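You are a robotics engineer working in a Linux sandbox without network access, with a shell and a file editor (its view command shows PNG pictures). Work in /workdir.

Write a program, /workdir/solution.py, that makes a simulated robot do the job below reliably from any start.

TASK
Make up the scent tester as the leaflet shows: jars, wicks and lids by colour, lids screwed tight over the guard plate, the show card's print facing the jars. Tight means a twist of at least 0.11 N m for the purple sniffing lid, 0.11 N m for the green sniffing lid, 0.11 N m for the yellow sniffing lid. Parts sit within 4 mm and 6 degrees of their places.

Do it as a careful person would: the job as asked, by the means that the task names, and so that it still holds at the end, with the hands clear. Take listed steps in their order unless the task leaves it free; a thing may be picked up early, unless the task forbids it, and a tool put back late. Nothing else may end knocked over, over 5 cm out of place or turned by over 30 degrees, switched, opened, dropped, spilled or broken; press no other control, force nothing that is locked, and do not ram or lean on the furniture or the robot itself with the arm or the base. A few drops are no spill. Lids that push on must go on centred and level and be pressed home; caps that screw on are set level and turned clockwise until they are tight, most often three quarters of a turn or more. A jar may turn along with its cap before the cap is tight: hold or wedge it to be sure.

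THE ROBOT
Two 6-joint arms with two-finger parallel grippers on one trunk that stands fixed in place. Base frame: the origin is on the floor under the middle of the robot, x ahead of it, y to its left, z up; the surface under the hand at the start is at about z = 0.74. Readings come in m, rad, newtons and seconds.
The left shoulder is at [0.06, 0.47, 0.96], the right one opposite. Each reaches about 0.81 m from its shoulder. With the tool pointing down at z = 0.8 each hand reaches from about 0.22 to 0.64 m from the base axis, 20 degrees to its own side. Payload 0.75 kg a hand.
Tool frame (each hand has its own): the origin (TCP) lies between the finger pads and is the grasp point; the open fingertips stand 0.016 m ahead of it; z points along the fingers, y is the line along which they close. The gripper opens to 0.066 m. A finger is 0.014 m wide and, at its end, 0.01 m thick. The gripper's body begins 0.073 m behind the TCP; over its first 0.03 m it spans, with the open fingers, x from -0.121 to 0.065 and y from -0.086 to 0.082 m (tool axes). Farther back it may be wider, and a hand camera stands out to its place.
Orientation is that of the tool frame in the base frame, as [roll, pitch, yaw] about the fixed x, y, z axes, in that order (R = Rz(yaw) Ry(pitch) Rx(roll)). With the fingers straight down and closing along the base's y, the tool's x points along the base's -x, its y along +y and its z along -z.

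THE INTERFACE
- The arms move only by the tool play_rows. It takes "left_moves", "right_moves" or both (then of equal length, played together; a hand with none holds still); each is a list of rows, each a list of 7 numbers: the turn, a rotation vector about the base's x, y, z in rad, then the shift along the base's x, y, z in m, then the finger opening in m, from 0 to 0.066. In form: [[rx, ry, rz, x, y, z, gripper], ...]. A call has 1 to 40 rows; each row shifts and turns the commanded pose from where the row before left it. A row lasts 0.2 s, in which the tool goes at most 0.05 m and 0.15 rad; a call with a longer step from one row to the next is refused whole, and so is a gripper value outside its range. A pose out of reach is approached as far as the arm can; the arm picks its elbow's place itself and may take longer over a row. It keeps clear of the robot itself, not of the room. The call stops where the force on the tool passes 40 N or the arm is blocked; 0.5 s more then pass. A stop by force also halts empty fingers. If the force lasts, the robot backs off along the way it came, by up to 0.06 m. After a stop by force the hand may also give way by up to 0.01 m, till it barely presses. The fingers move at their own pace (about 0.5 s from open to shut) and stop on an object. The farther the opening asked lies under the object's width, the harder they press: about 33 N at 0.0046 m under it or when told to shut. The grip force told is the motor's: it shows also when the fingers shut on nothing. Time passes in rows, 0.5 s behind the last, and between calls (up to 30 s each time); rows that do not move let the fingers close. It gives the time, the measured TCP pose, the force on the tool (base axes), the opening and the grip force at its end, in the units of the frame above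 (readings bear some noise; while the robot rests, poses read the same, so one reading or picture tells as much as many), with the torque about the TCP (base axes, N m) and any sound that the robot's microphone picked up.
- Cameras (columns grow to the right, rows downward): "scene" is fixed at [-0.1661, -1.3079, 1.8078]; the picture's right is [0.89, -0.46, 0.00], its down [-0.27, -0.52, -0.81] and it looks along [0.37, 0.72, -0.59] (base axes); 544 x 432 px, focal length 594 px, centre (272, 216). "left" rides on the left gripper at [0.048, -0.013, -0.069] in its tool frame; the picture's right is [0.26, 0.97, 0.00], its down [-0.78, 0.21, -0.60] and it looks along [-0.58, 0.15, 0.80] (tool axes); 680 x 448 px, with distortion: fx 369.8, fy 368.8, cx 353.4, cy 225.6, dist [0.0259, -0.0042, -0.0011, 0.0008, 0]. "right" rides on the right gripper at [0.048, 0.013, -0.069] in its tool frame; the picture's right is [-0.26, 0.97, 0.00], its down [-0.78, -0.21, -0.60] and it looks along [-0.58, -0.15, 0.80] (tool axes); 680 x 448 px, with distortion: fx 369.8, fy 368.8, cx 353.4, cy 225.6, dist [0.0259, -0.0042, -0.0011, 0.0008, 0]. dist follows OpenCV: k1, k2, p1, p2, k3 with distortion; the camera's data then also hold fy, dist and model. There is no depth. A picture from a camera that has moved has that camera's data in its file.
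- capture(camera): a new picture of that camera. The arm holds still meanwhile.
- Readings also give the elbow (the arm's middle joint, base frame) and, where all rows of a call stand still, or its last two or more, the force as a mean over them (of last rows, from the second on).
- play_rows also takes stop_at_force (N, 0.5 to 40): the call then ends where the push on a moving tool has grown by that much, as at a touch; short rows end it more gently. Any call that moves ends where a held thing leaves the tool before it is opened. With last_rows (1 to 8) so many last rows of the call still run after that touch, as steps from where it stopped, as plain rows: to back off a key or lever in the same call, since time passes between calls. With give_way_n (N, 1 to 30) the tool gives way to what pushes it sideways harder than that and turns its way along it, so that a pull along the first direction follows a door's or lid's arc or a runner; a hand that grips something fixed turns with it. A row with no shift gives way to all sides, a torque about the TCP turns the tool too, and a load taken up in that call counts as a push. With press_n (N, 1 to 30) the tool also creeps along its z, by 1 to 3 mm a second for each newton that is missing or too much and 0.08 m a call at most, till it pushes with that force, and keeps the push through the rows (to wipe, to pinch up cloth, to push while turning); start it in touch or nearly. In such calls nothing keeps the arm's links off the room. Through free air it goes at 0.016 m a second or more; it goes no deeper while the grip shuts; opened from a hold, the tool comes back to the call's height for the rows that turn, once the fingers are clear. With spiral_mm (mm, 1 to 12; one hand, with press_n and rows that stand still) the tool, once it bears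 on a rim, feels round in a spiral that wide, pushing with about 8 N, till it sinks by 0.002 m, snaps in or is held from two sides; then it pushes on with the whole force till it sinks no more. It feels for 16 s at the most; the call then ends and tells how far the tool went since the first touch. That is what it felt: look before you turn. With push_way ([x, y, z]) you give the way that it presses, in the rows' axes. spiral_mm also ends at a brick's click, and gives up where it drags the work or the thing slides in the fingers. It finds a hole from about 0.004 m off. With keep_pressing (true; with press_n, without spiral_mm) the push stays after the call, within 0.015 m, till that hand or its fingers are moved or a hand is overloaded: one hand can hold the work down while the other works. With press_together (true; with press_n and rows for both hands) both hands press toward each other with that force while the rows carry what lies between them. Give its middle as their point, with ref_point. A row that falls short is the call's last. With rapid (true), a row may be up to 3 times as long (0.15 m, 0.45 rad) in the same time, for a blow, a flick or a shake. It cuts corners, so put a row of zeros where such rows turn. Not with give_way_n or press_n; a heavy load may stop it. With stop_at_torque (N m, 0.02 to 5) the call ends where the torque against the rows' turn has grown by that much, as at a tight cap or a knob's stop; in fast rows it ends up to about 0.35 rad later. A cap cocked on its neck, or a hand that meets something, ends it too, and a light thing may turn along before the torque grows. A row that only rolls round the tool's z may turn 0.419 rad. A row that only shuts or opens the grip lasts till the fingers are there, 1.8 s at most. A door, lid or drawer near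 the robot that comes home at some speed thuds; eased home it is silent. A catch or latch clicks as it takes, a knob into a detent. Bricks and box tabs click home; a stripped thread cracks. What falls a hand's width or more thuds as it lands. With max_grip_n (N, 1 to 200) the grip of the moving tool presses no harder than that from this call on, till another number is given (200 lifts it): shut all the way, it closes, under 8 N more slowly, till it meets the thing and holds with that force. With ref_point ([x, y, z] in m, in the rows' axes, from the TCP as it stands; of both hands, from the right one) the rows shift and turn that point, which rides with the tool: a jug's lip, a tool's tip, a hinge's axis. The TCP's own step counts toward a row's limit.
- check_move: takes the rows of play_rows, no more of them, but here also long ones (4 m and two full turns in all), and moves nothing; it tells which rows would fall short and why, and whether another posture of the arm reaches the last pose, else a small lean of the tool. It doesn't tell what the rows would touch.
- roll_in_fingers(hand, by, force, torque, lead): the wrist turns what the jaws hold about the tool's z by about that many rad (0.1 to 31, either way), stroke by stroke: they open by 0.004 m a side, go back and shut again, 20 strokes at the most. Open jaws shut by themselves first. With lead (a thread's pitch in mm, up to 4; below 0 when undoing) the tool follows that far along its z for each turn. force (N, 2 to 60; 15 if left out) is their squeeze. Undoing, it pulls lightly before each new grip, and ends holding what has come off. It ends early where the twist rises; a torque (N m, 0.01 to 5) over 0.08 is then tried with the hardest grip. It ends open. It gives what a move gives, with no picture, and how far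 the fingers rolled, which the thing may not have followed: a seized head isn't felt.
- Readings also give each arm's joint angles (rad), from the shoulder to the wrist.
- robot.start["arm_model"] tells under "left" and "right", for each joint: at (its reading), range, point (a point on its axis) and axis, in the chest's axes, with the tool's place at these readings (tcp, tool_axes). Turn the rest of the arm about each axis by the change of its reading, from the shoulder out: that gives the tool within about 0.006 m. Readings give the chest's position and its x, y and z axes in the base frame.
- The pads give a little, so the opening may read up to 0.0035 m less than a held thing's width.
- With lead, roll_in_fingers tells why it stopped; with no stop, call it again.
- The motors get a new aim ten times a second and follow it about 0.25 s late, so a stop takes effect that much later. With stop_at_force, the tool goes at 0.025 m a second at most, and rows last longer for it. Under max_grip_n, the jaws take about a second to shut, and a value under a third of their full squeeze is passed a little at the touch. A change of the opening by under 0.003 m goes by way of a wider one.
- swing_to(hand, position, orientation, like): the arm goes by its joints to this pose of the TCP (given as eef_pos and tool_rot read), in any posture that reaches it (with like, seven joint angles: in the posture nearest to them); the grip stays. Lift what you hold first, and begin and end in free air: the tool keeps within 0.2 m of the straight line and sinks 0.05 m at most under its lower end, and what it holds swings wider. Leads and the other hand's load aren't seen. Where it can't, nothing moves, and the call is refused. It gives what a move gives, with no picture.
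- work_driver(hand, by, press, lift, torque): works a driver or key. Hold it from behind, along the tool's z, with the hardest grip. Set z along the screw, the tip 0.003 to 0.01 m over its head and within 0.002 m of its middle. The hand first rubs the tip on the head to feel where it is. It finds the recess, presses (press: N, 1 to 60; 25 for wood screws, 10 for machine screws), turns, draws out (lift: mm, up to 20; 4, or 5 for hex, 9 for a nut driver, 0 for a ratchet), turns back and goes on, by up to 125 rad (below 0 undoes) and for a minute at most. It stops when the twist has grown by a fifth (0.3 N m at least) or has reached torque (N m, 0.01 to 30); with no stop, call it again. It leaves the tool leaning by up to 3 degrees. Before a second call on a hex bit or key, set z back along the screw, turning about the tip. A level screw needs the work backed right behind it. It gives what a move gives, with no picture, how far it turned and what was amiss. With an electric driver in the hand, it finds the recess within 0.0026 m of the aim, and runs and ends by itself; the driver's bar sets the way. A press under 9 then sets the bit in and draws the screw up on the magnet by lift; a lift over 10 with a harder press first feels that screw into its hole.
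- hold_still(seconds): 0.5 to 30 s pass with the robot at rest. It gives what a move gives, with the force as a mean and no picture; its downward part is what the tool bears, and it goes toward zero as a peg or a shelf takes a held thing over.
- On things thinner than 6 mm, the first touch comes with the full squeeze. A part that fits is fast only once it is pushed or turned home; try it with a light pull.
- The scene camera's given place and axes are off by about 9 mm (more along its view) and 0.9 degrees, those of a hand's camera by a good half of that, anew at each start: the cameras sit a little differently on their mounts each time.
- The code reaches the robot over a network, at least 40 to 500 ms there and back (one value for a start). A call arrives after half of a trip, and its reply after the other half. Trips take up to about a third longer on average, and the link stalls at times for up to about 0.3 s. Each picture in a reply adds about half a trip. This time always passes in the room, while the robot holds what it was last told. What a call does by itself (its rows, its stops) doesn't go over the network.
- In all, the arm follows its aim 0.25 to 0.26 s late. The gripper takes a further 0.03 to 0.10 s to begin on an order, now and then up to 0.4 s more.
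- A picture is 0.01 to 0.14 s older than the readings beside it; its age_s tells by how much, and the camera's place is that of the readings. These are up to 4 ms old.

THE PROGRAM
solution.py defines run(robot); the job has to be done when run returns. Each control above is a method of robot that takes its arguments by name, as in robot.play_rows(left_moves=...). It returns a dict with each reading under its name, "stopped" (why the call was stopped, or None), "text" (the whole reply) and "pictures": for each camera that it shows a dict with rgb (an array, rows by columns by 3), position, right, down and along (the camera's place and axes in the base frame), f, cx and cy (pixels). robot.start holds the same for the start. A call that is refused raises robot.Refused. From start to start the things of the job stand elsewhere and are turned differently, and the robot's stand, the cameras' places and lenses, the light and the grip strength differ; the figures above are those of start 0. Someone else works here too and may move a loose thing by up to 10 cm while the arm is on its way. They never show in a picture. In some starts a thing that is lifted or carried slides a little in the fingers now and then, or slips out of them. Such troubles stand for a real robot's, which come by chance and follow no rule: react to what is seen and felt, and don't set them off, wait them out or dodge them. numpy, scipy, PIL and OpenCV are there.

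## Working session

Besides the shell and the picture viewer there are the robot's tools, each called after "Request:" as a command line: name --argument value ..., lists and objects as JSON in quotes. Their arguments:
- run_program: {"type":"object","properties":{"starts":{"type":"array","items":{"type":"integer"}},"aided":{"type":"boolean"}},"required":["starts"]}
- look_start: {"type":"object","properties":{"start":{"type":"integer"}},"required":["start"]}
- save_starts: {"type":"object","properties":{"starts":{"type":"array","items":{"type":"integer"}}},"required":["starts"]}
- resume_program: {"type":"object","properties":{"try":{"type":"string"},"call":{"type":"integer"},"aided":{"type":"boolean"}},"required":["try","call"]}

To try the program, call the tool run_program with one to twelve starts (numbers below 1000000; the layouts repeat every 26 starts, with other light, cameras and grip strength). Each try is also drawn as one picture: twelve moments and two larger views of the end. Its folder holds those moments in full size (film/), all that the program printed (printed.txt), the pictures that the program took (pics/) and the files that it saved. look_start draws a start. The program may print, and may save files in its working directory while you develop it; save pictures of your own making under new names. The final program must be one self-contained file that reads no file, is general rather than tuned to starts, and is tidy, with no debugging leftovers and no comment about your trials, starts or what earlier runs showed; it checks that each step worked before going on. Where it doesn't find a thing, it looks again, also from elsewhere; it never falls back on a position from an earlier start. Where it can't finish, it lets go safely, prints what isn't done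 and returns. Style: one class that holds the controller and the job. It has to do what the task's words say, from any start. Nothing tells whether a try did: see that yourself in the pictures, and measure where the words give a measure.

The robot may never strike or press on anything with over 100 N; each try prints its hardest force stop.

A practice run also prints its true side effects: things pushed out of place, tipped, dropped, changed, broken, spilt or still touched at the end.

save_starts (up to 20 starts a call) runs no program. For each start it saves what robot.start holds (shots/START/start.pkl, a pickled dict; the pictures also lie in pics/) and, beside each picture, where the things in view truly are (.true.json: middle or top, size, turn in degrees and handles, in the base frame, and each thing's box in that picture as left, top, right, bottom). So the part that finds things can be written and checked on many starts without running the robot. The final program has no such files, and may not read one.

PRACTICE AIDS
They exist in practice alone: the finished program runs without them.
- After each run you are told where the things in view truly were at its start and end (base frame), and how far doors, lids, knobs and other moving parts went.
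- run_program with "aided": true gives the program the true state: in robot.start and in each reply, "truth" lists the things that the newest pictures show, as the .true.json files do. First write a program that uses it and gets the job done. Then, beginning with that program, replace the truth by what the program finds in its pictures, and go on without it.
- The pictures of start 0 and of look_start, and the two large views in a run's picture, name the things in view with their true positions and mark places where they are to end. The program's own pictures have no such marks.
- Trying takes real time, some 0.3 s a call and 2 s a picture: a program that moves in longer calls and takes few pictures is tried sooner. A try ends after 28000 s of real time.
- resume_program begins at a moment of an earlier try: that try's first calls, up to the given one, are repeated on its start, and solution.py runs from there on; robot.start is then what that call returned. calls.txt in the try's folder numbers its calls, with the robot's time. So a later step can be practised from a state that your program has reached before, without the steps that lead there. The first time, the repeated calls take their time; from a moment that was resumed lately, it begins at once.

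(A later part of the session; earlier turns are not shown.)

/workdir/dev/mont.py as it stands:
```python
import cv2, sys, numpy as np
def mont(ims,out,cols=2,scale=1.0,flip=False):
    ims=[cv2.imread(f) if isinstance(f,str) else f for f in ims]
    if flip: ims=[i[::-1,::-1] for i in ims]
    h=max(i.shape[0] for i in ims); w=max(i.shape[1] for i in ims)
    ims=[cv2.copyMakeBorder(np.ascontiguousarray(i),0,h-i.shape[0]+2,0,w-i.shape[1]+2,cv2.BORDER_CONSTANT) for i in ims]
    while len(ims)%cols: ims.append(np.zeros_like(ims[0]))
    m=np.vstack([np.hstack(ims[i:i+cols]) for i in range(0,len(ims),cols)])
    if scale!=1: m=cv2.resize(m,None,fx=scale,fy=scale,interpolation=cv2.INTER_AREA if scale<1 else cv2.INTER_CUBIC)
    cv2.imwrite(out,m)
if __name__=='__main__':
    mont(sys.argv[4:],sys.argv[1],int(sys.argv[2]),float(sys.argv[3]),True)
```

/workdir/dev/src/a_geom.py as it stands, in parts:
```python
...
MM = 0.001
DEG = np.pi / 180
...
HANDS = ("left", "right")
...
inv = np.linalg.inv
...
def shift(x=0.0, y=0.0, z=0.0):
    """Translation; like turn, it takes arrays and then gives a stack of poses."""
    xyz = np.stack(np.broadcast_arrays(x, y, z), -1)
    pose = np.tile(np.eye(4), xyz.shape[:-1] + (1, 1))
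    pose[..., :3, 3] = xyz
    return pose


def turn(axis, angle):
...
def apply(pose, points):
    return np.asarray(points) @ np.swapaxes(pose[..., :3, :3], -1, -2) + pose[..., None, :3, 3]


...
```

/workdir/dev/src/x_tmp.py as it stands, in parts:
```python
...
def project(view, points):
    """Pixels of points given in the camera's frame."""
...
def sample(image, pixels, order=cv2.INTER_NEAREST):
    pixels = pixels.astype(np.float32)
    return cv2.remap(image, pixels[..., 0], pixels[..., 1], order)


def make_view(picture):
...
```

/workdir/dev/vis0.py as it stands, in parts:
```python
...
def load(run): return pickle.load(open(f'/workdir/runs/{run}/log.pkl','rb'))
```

View /tmp/m5.png

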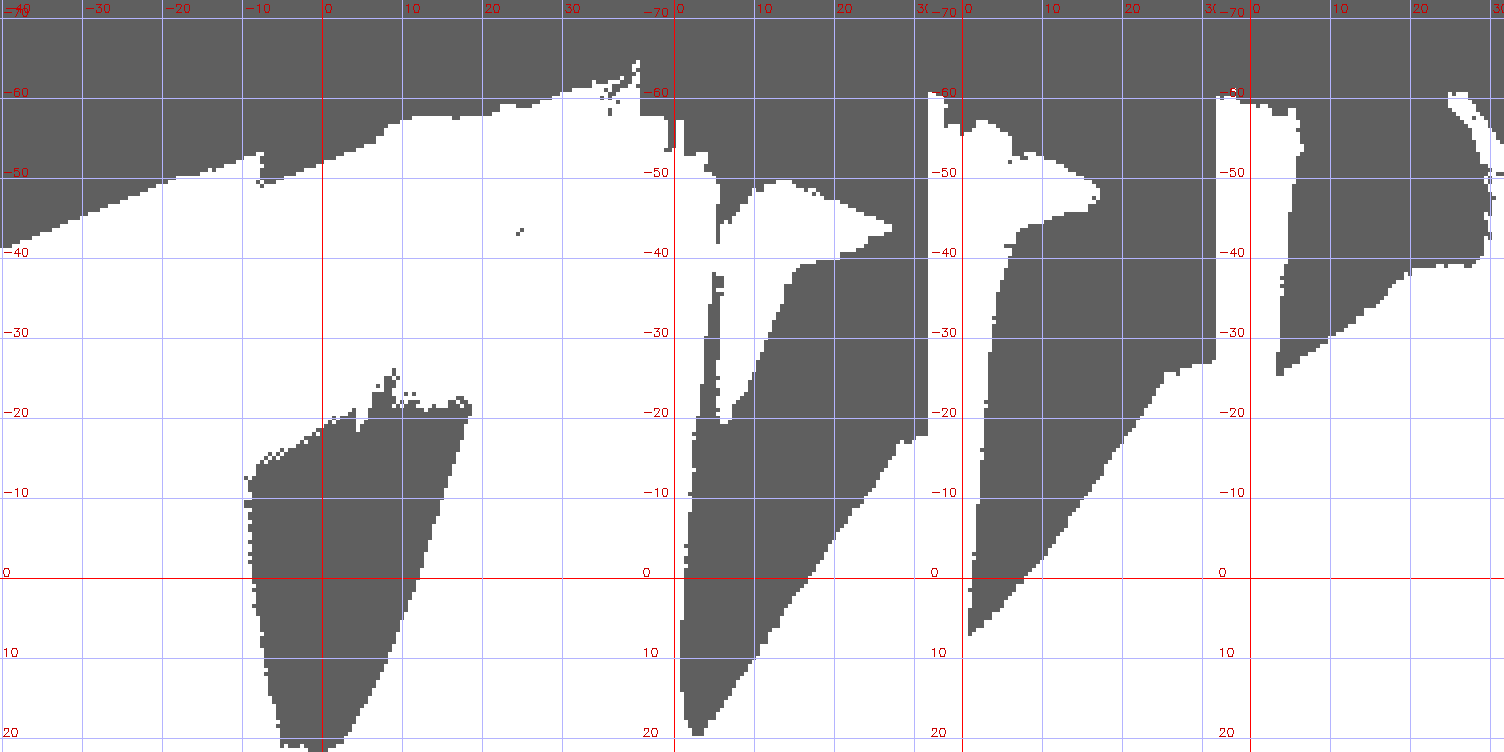

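```bash
cd /workdir/dev; cat > fg1.py <<'E'
exec(open('src/a_geom.py').read()); exec(open('src/x_tmp.py').read()); import pickle
from scipy.optimize import minimize
out=pickle.load(open('/tmp/fits2.pkl','rb')); CAL=pickle.load(open('/tmp/mounts.pkl','rb'))
V=[]
for o in out:
    if o[1]!='fing': continue
    w=make_view(o[3]); g=cv2.GaussianBlur(w.rgb,(0,0),.7).astype(int); dark=~((g.max(2)>75)|((g.max(2)-g.min(2)>22))); V.append((w,dark,inv(CAL[o[0],o[2]]),o[4][3][o[2]+'_opening']*500))
def render(w,T,op,x):
    S=x.reshape(-1,4); m=np.zeros((448,680),np.uint8)
    for sg in (1,-1):
        R=[np.array([(sx*a,sg*(op+y),z) for sx in (-1,1) for y in (i,o)]) for z,a,i,o in S]
        for a,b in zip(R,R[1:]):
            px=project(w,apply(T,np.vstack([a,b])*MM)); cv2.fillConvexPoly(m,cv2.convexHull((px*16).astype(np.int32)),1,8,4)
    return m>0
x0=np.array([[16,4.2,.2,1.7],[-38,23,4,23],[-43,30,4.4,25],[-50,34,5,26],[-58,33,5.5,26]],float).ravel()
def cost(x): return sum((lambda m:(m[::2,::2]&~d[::2,::2]).sum()*.5+(d[::2,::2]&~m[::2,::2]).sum())(render(w,T,op,x)) for w,d,T,op in V[::1])/len(V)+((x-x0)**2).sum()*.3
x=x0.copy(); c=cost(x)
for st in (2,1,.5,.5,.25,.25):
  for rep in range(2):
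    for i in range(len(x)):
        for d in (st,-st):
            y=x.copy(); y[i]+=d; k=cost(y)
            if k<c: x,c=y,k; break
print(c,x.reshape(-1,4))
from mont import mont
ims=[]
for w,d,T,op in [V[i] for i in (12,14,15,17,30,32,33,35)]:
    im=(255*(w.rgb[...,::-1]/255.)**.5).astype(np.uint8).copy(); cv2.drawContours(im,cv2.findContours(render(w,T,op,x).astype(np.uint8),cv2.RETR_LIST,cv2.CHAIN_APPROX_NONE)[0],-1,(0,0,255)); ims.append(im)
mont(ims[:2]+ims[6:],'/tmp/m6.png',2,1)
E
time python fg1.py
```

```text
5763.2555555555555 [[ 18.5    6.2    0.45   2.7 ]
 [-41.75  21.     5.    24.  ]
 [-47.25  28.     5.15  23.75]
 [-51.    28.     6.5   25.  ]
 [-64.75  24.75   7.25  24.  ]]
real	0m36.900s
user	0m36.617s
sys	0m0.403s
```

View /tmp/m6.png

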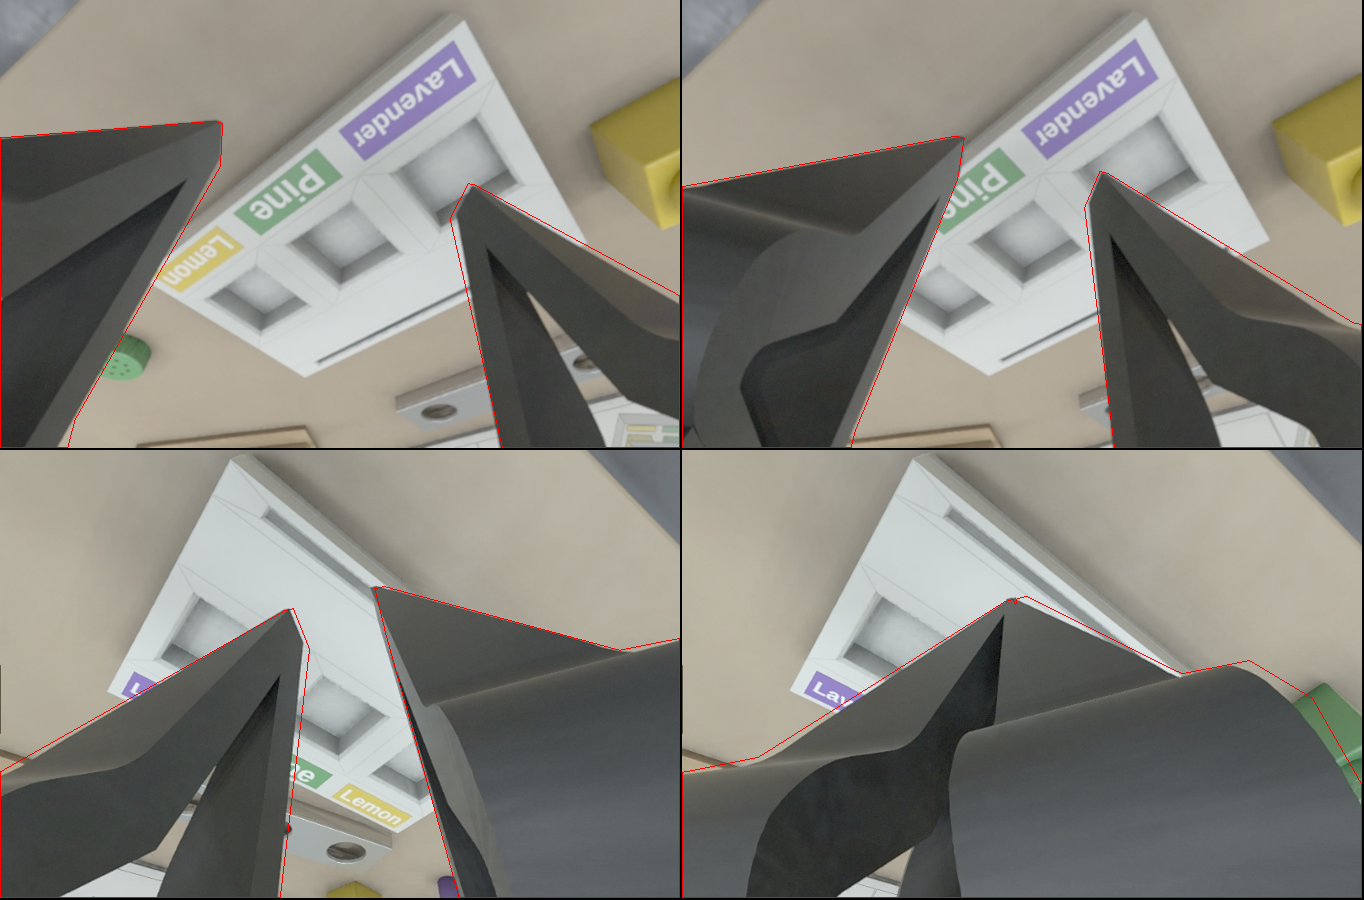

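```bash
cd /workdir/dev; python - <<'E'
exec(open('src/a_geom.py').read()); exec(open('src/x_tmp.py').read()); import pickle
from mont import mont
OUT=pickle.load(open('cal009.pkl','rb')); ims=[]
for s,(B,V) in OUT.items():
    for v in V:
        if v['tag']=='guard plate' and (v['hand']=='right' or s in (3,9,17,20)):
            u=project(make_view(v['pic']),apply(inv(v['camera']),[v['truth'][v['tag']]['centre']]))[0]; ims.append(cv2.getRectSubPix(v['pic']['rgb'][...,::-1].copy(),(440,260),tuple(u)))
mont(ims,'/tmp/m7.png',3,1,True)
E
```

```text
(no output)
```

View /tmp/m7.png

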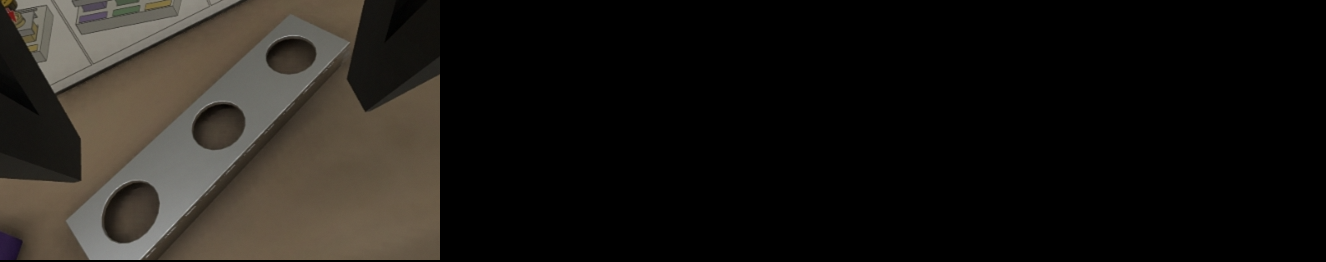

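```bash
cd /workdir/dev; python - <<'E'
exec(open('src/a_geom.py').read()); exec(open('src/x_tmp.py').read()); import pickle
from mont import mont
OUT=pickle.load(open('cal009.pkl','rb')); ims=[]
for s,(B,V) in OUT.items():
    print(s,[v['tag'] for v in V if v['tag'] not in('base','survey','hand')])
    S=[v for v in V if v['tag']=='survey']; ims.append(S[[1,4,3,0,5,2,4,1][len(ims)]]['pic']['rgb'][...,::-1])
mont(ims[:6],'/tmp/m7.png',2,1,True)
E
```

```text
0 ['purple scent jar', 'purple scent wick', 'green scent jar', 'yellow scent jar', 'yellow scent wick', 'guard plate', 'teal show card', 'purple sniffing lid', 'green sniffing lid', 'yellow sniffing lid']
12 ['purple scent jar', 'purple scent wick', 'green scent jar', 'green scent wick', 'yellow scent jar', 'yellow scent wick', 'teal show card', 'purple sniffing lid', 'green sniffing lid', 'yellow sniffing lid']
14 ['purple scent jar', 'purple scent wick', 'green scent jar', 'green scent wick', 'yellow scent jar', 'yellow scent wick', 'teal show card', 'purple sniffing lid', 'green sniffing lid', 'yellow sniffing lid']
17 ['purple scent wick', 'green scent jar', 'green scent wick', 'yellow scent jar', 'yellow scent wick', 'teal show card', 'purple sniffing lid', 'green sniffing lid', 'yellow sniffing lid']
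20 ['purple scent jar', 'purple scent wick', 'green scent jar', 'green scent wick', 'yellow scent jar', 'yellow scent wick', 'teal show card', 'purple sniffing lid', 'green sniffing lid', 'yellow sniffing lid']
23 ['purple scent jar', 'purple scent wick', 'green scent jar', 'green scent wick', 'yellow scent jar', 'yellow scent wick', 'teal show card', 'purple sniffing lid', 'green sniffing lid', 'yellow sniffing lid']
3 ['purple scent jar', 'purple scent wick', 'green scent jar', 'yellow scent jar', 'yellow scent wick', 'teal show card', 'purple sniffing lid', 'green sniffing lid', 'yellow sniffing lid']
9 ['purple scent jar', 'purple scent wick', 'green scent jar', 'green scent wick', 'yellow scent jar', 'yellow scent wick', 'teal show card', 'purple sniffing lid', 'green sniffing lid', 'yellow sniffing lid']
```

View /tmp/m7.png

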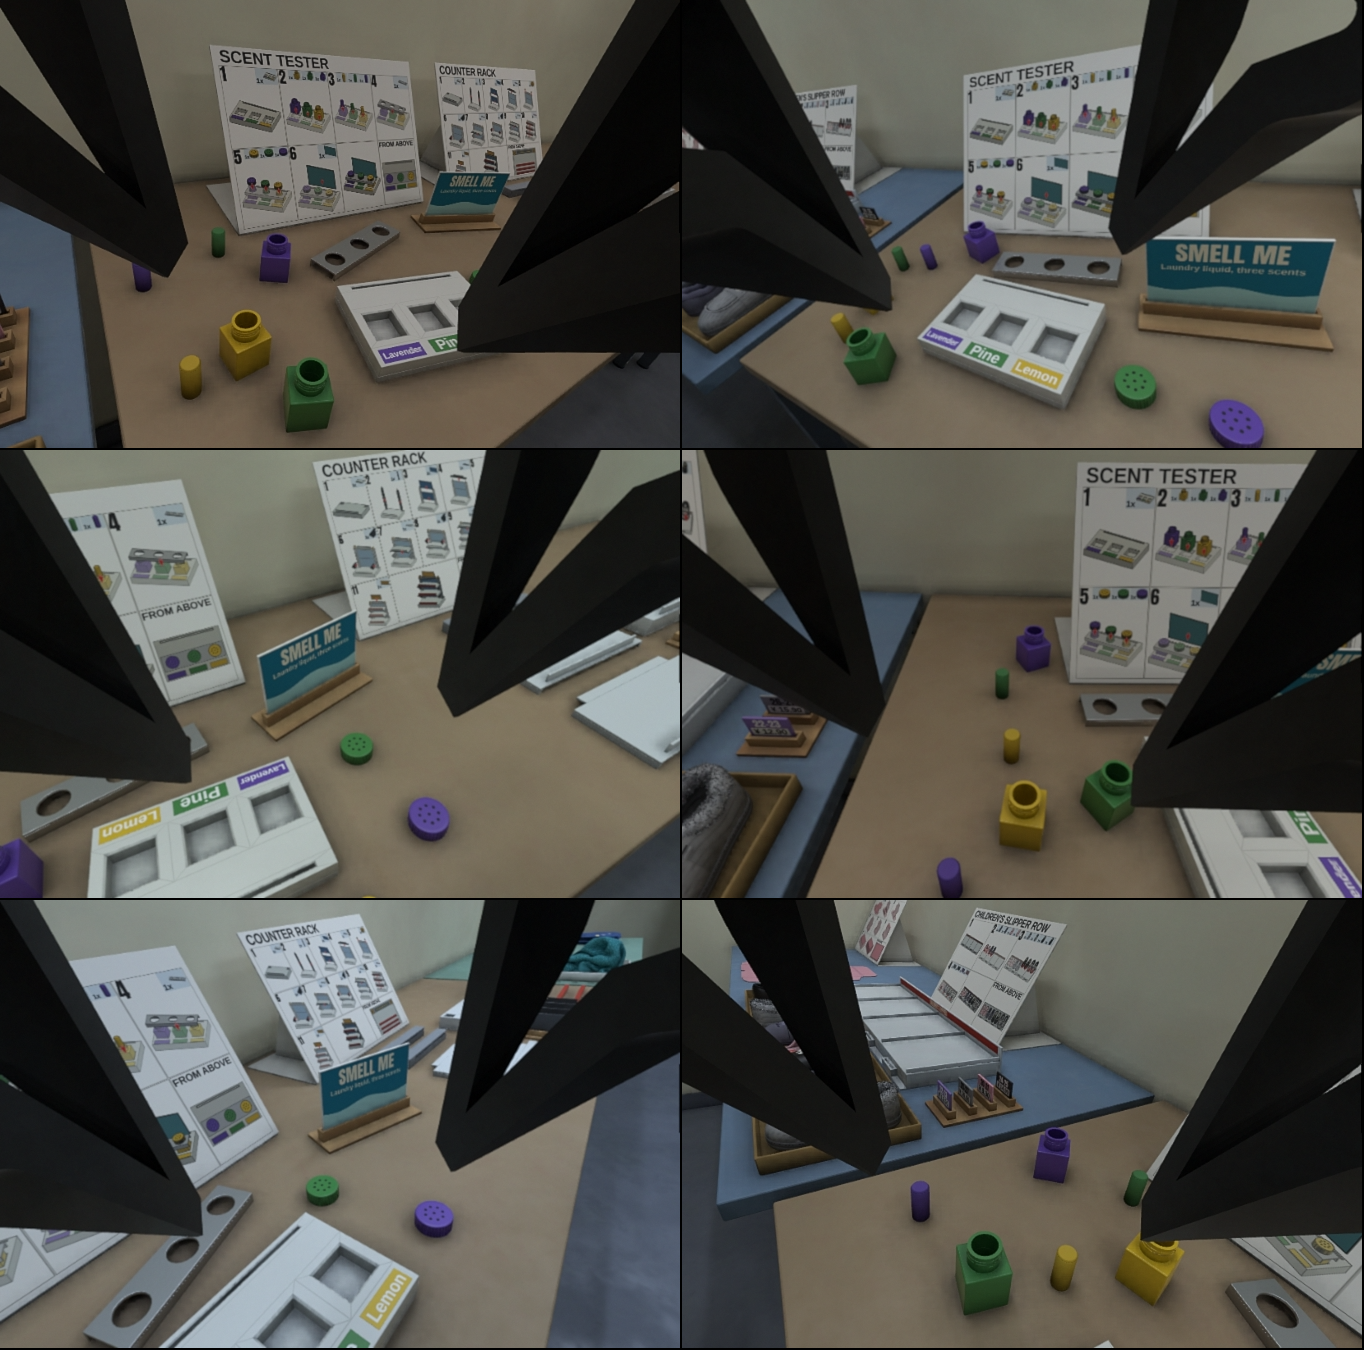

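```bash
cd /workdir/dev; cat > col1.py <<'E'
exec(open('src/a_geom.py').read()); exec(open('src/x_tmp.py').read()); import pickle
OUT=pickle.load(open('cal009.pkl','rb')); rng=np.random.default_rng(0)
im=np.full((700,1400,3),255,np.uint8)
for k in np.arange(-2,2.1,.25):
    c=(0,0,0) if k==0 else (220,220,220); cv2.line(im,(int(350+k*250),0),(int(350+k*250),700),c); cv2.line(im,(0,int(250-k*250)),(700,int(250-k*250)),c)
for k in np.arange(0,1.01,.1): cv2.line(im,(700,int(690-k*680)),(1400,int(690-k*680)),(220,220,220))
for k in range(0,361,20): cv2.line(im,(int(700+k*1.9),0),(int(700+k*1.9),700),(220,220,220)); cv2.putText(im,str(k),(int(700+k*1.9),10),0,.35,(0,0,0))
COL={'purple':(200,0,120),'green':(0,160,0),'yellow':(0,200,230),'teal':(160,140,0),'guard':(0,0,0),'table':(40,80,160),'tester':(255,0,255)}
for s,(B,V) in OUT.items():
    W={}
    for h in HANDS:
        P=[]
        for v in V:
            if v['hand']==h and v['tag']=='base':
                w=make_view(v['pic']); P.append(sample(cv2.blur(w.rgb,(3,3)),project(w,apply(inv(v['camera'])@B,np.array([(x,y,28) for x in range(-80,81,20) for y in (22,32,42)])*MM))[None])[0])
        P=np.vstack(P); P=P[P.min(1)>70]; W[h]=np.median(P,0)
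    print(s,W)
    for v in V:
        if v['tag']=='hand': continue
        w=make_view(v['pic']); I=cv2.GaussianBlur(w.rgb.astype(np.float32),(0,0),1)/W[v['hand']].astype(np.float32)
        items=[(n.split()[0],shift(*t['centre'])@turn('z',t['yaw']*DEG),np.array(t['size'])) for n,t in v['truth'].items() if any(k in n for k in('scent','sniff','show','guard','tester'))]+[('table',shift(.36,y,.74),np.array([.05,.1,0])) for y in (-.45,.27)]
        for n,T,sz in items:
            P=rng.uniform(-.25,.25,(3,3))*sz
            if n=='guard': P=np.array([(-.033,0,.007),(.033,.01,.007),(.09,0,.007)])
            if n=='tester': P=np.array([(-.033,0.03,.014),(.066,-.01,0)])
            u=project(w,apply(inv(v['camera'])@T,P)); ok=(u>5).all(1)&(u<[675,443]).all(1)&~sample(w.hidden.astype(np.uint8),u[None])[0].astype(bool)
            for c in sample(I,u[None])[0][ok]:
                cv2.circle(im,(int(350+250*np.log(c[0]/c[1])),int(250-250*np.log(c[2]/c[1]+1e-3))),1,COL[n],-1)
                H,S,_=cv2.cvtColor(c[None,None],cv2.COLOR_RGB2HSV)[0,0]; cv2.circle(im,(int(700+H*1.9),int(690-S*680)),1,COL[n],-1)
cv2.imwrite('/tmp/m8.png',im)
E
python col1.py
```

```text
0 {'left': array([145., 144., 140.]), 'right': array([169., 169., 161.])}
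12 {'left': array([149. , 159.5, 160. ]), 'right': array([162., 168., 169.])}
14 {'left': array([162., 165., 156.]), 'right': array([180., 190., 187.])}
17 {'left': array([156., 157., 152.]), 'right': array([184., 192., 188.])}
20 {'left': array([153., 162., 167.]), 'right': array([163., 177., 187.])}
23 {'left': array([161., 168., 167.]), 'right': array([157., 170., 174.])}
3 {'left': array([178., 185., 193.]), 'right': array([170., 178., 189.])}
9 {'left': array([163., 169., 172.]), 'right': array([166., 168., 174.])}
```

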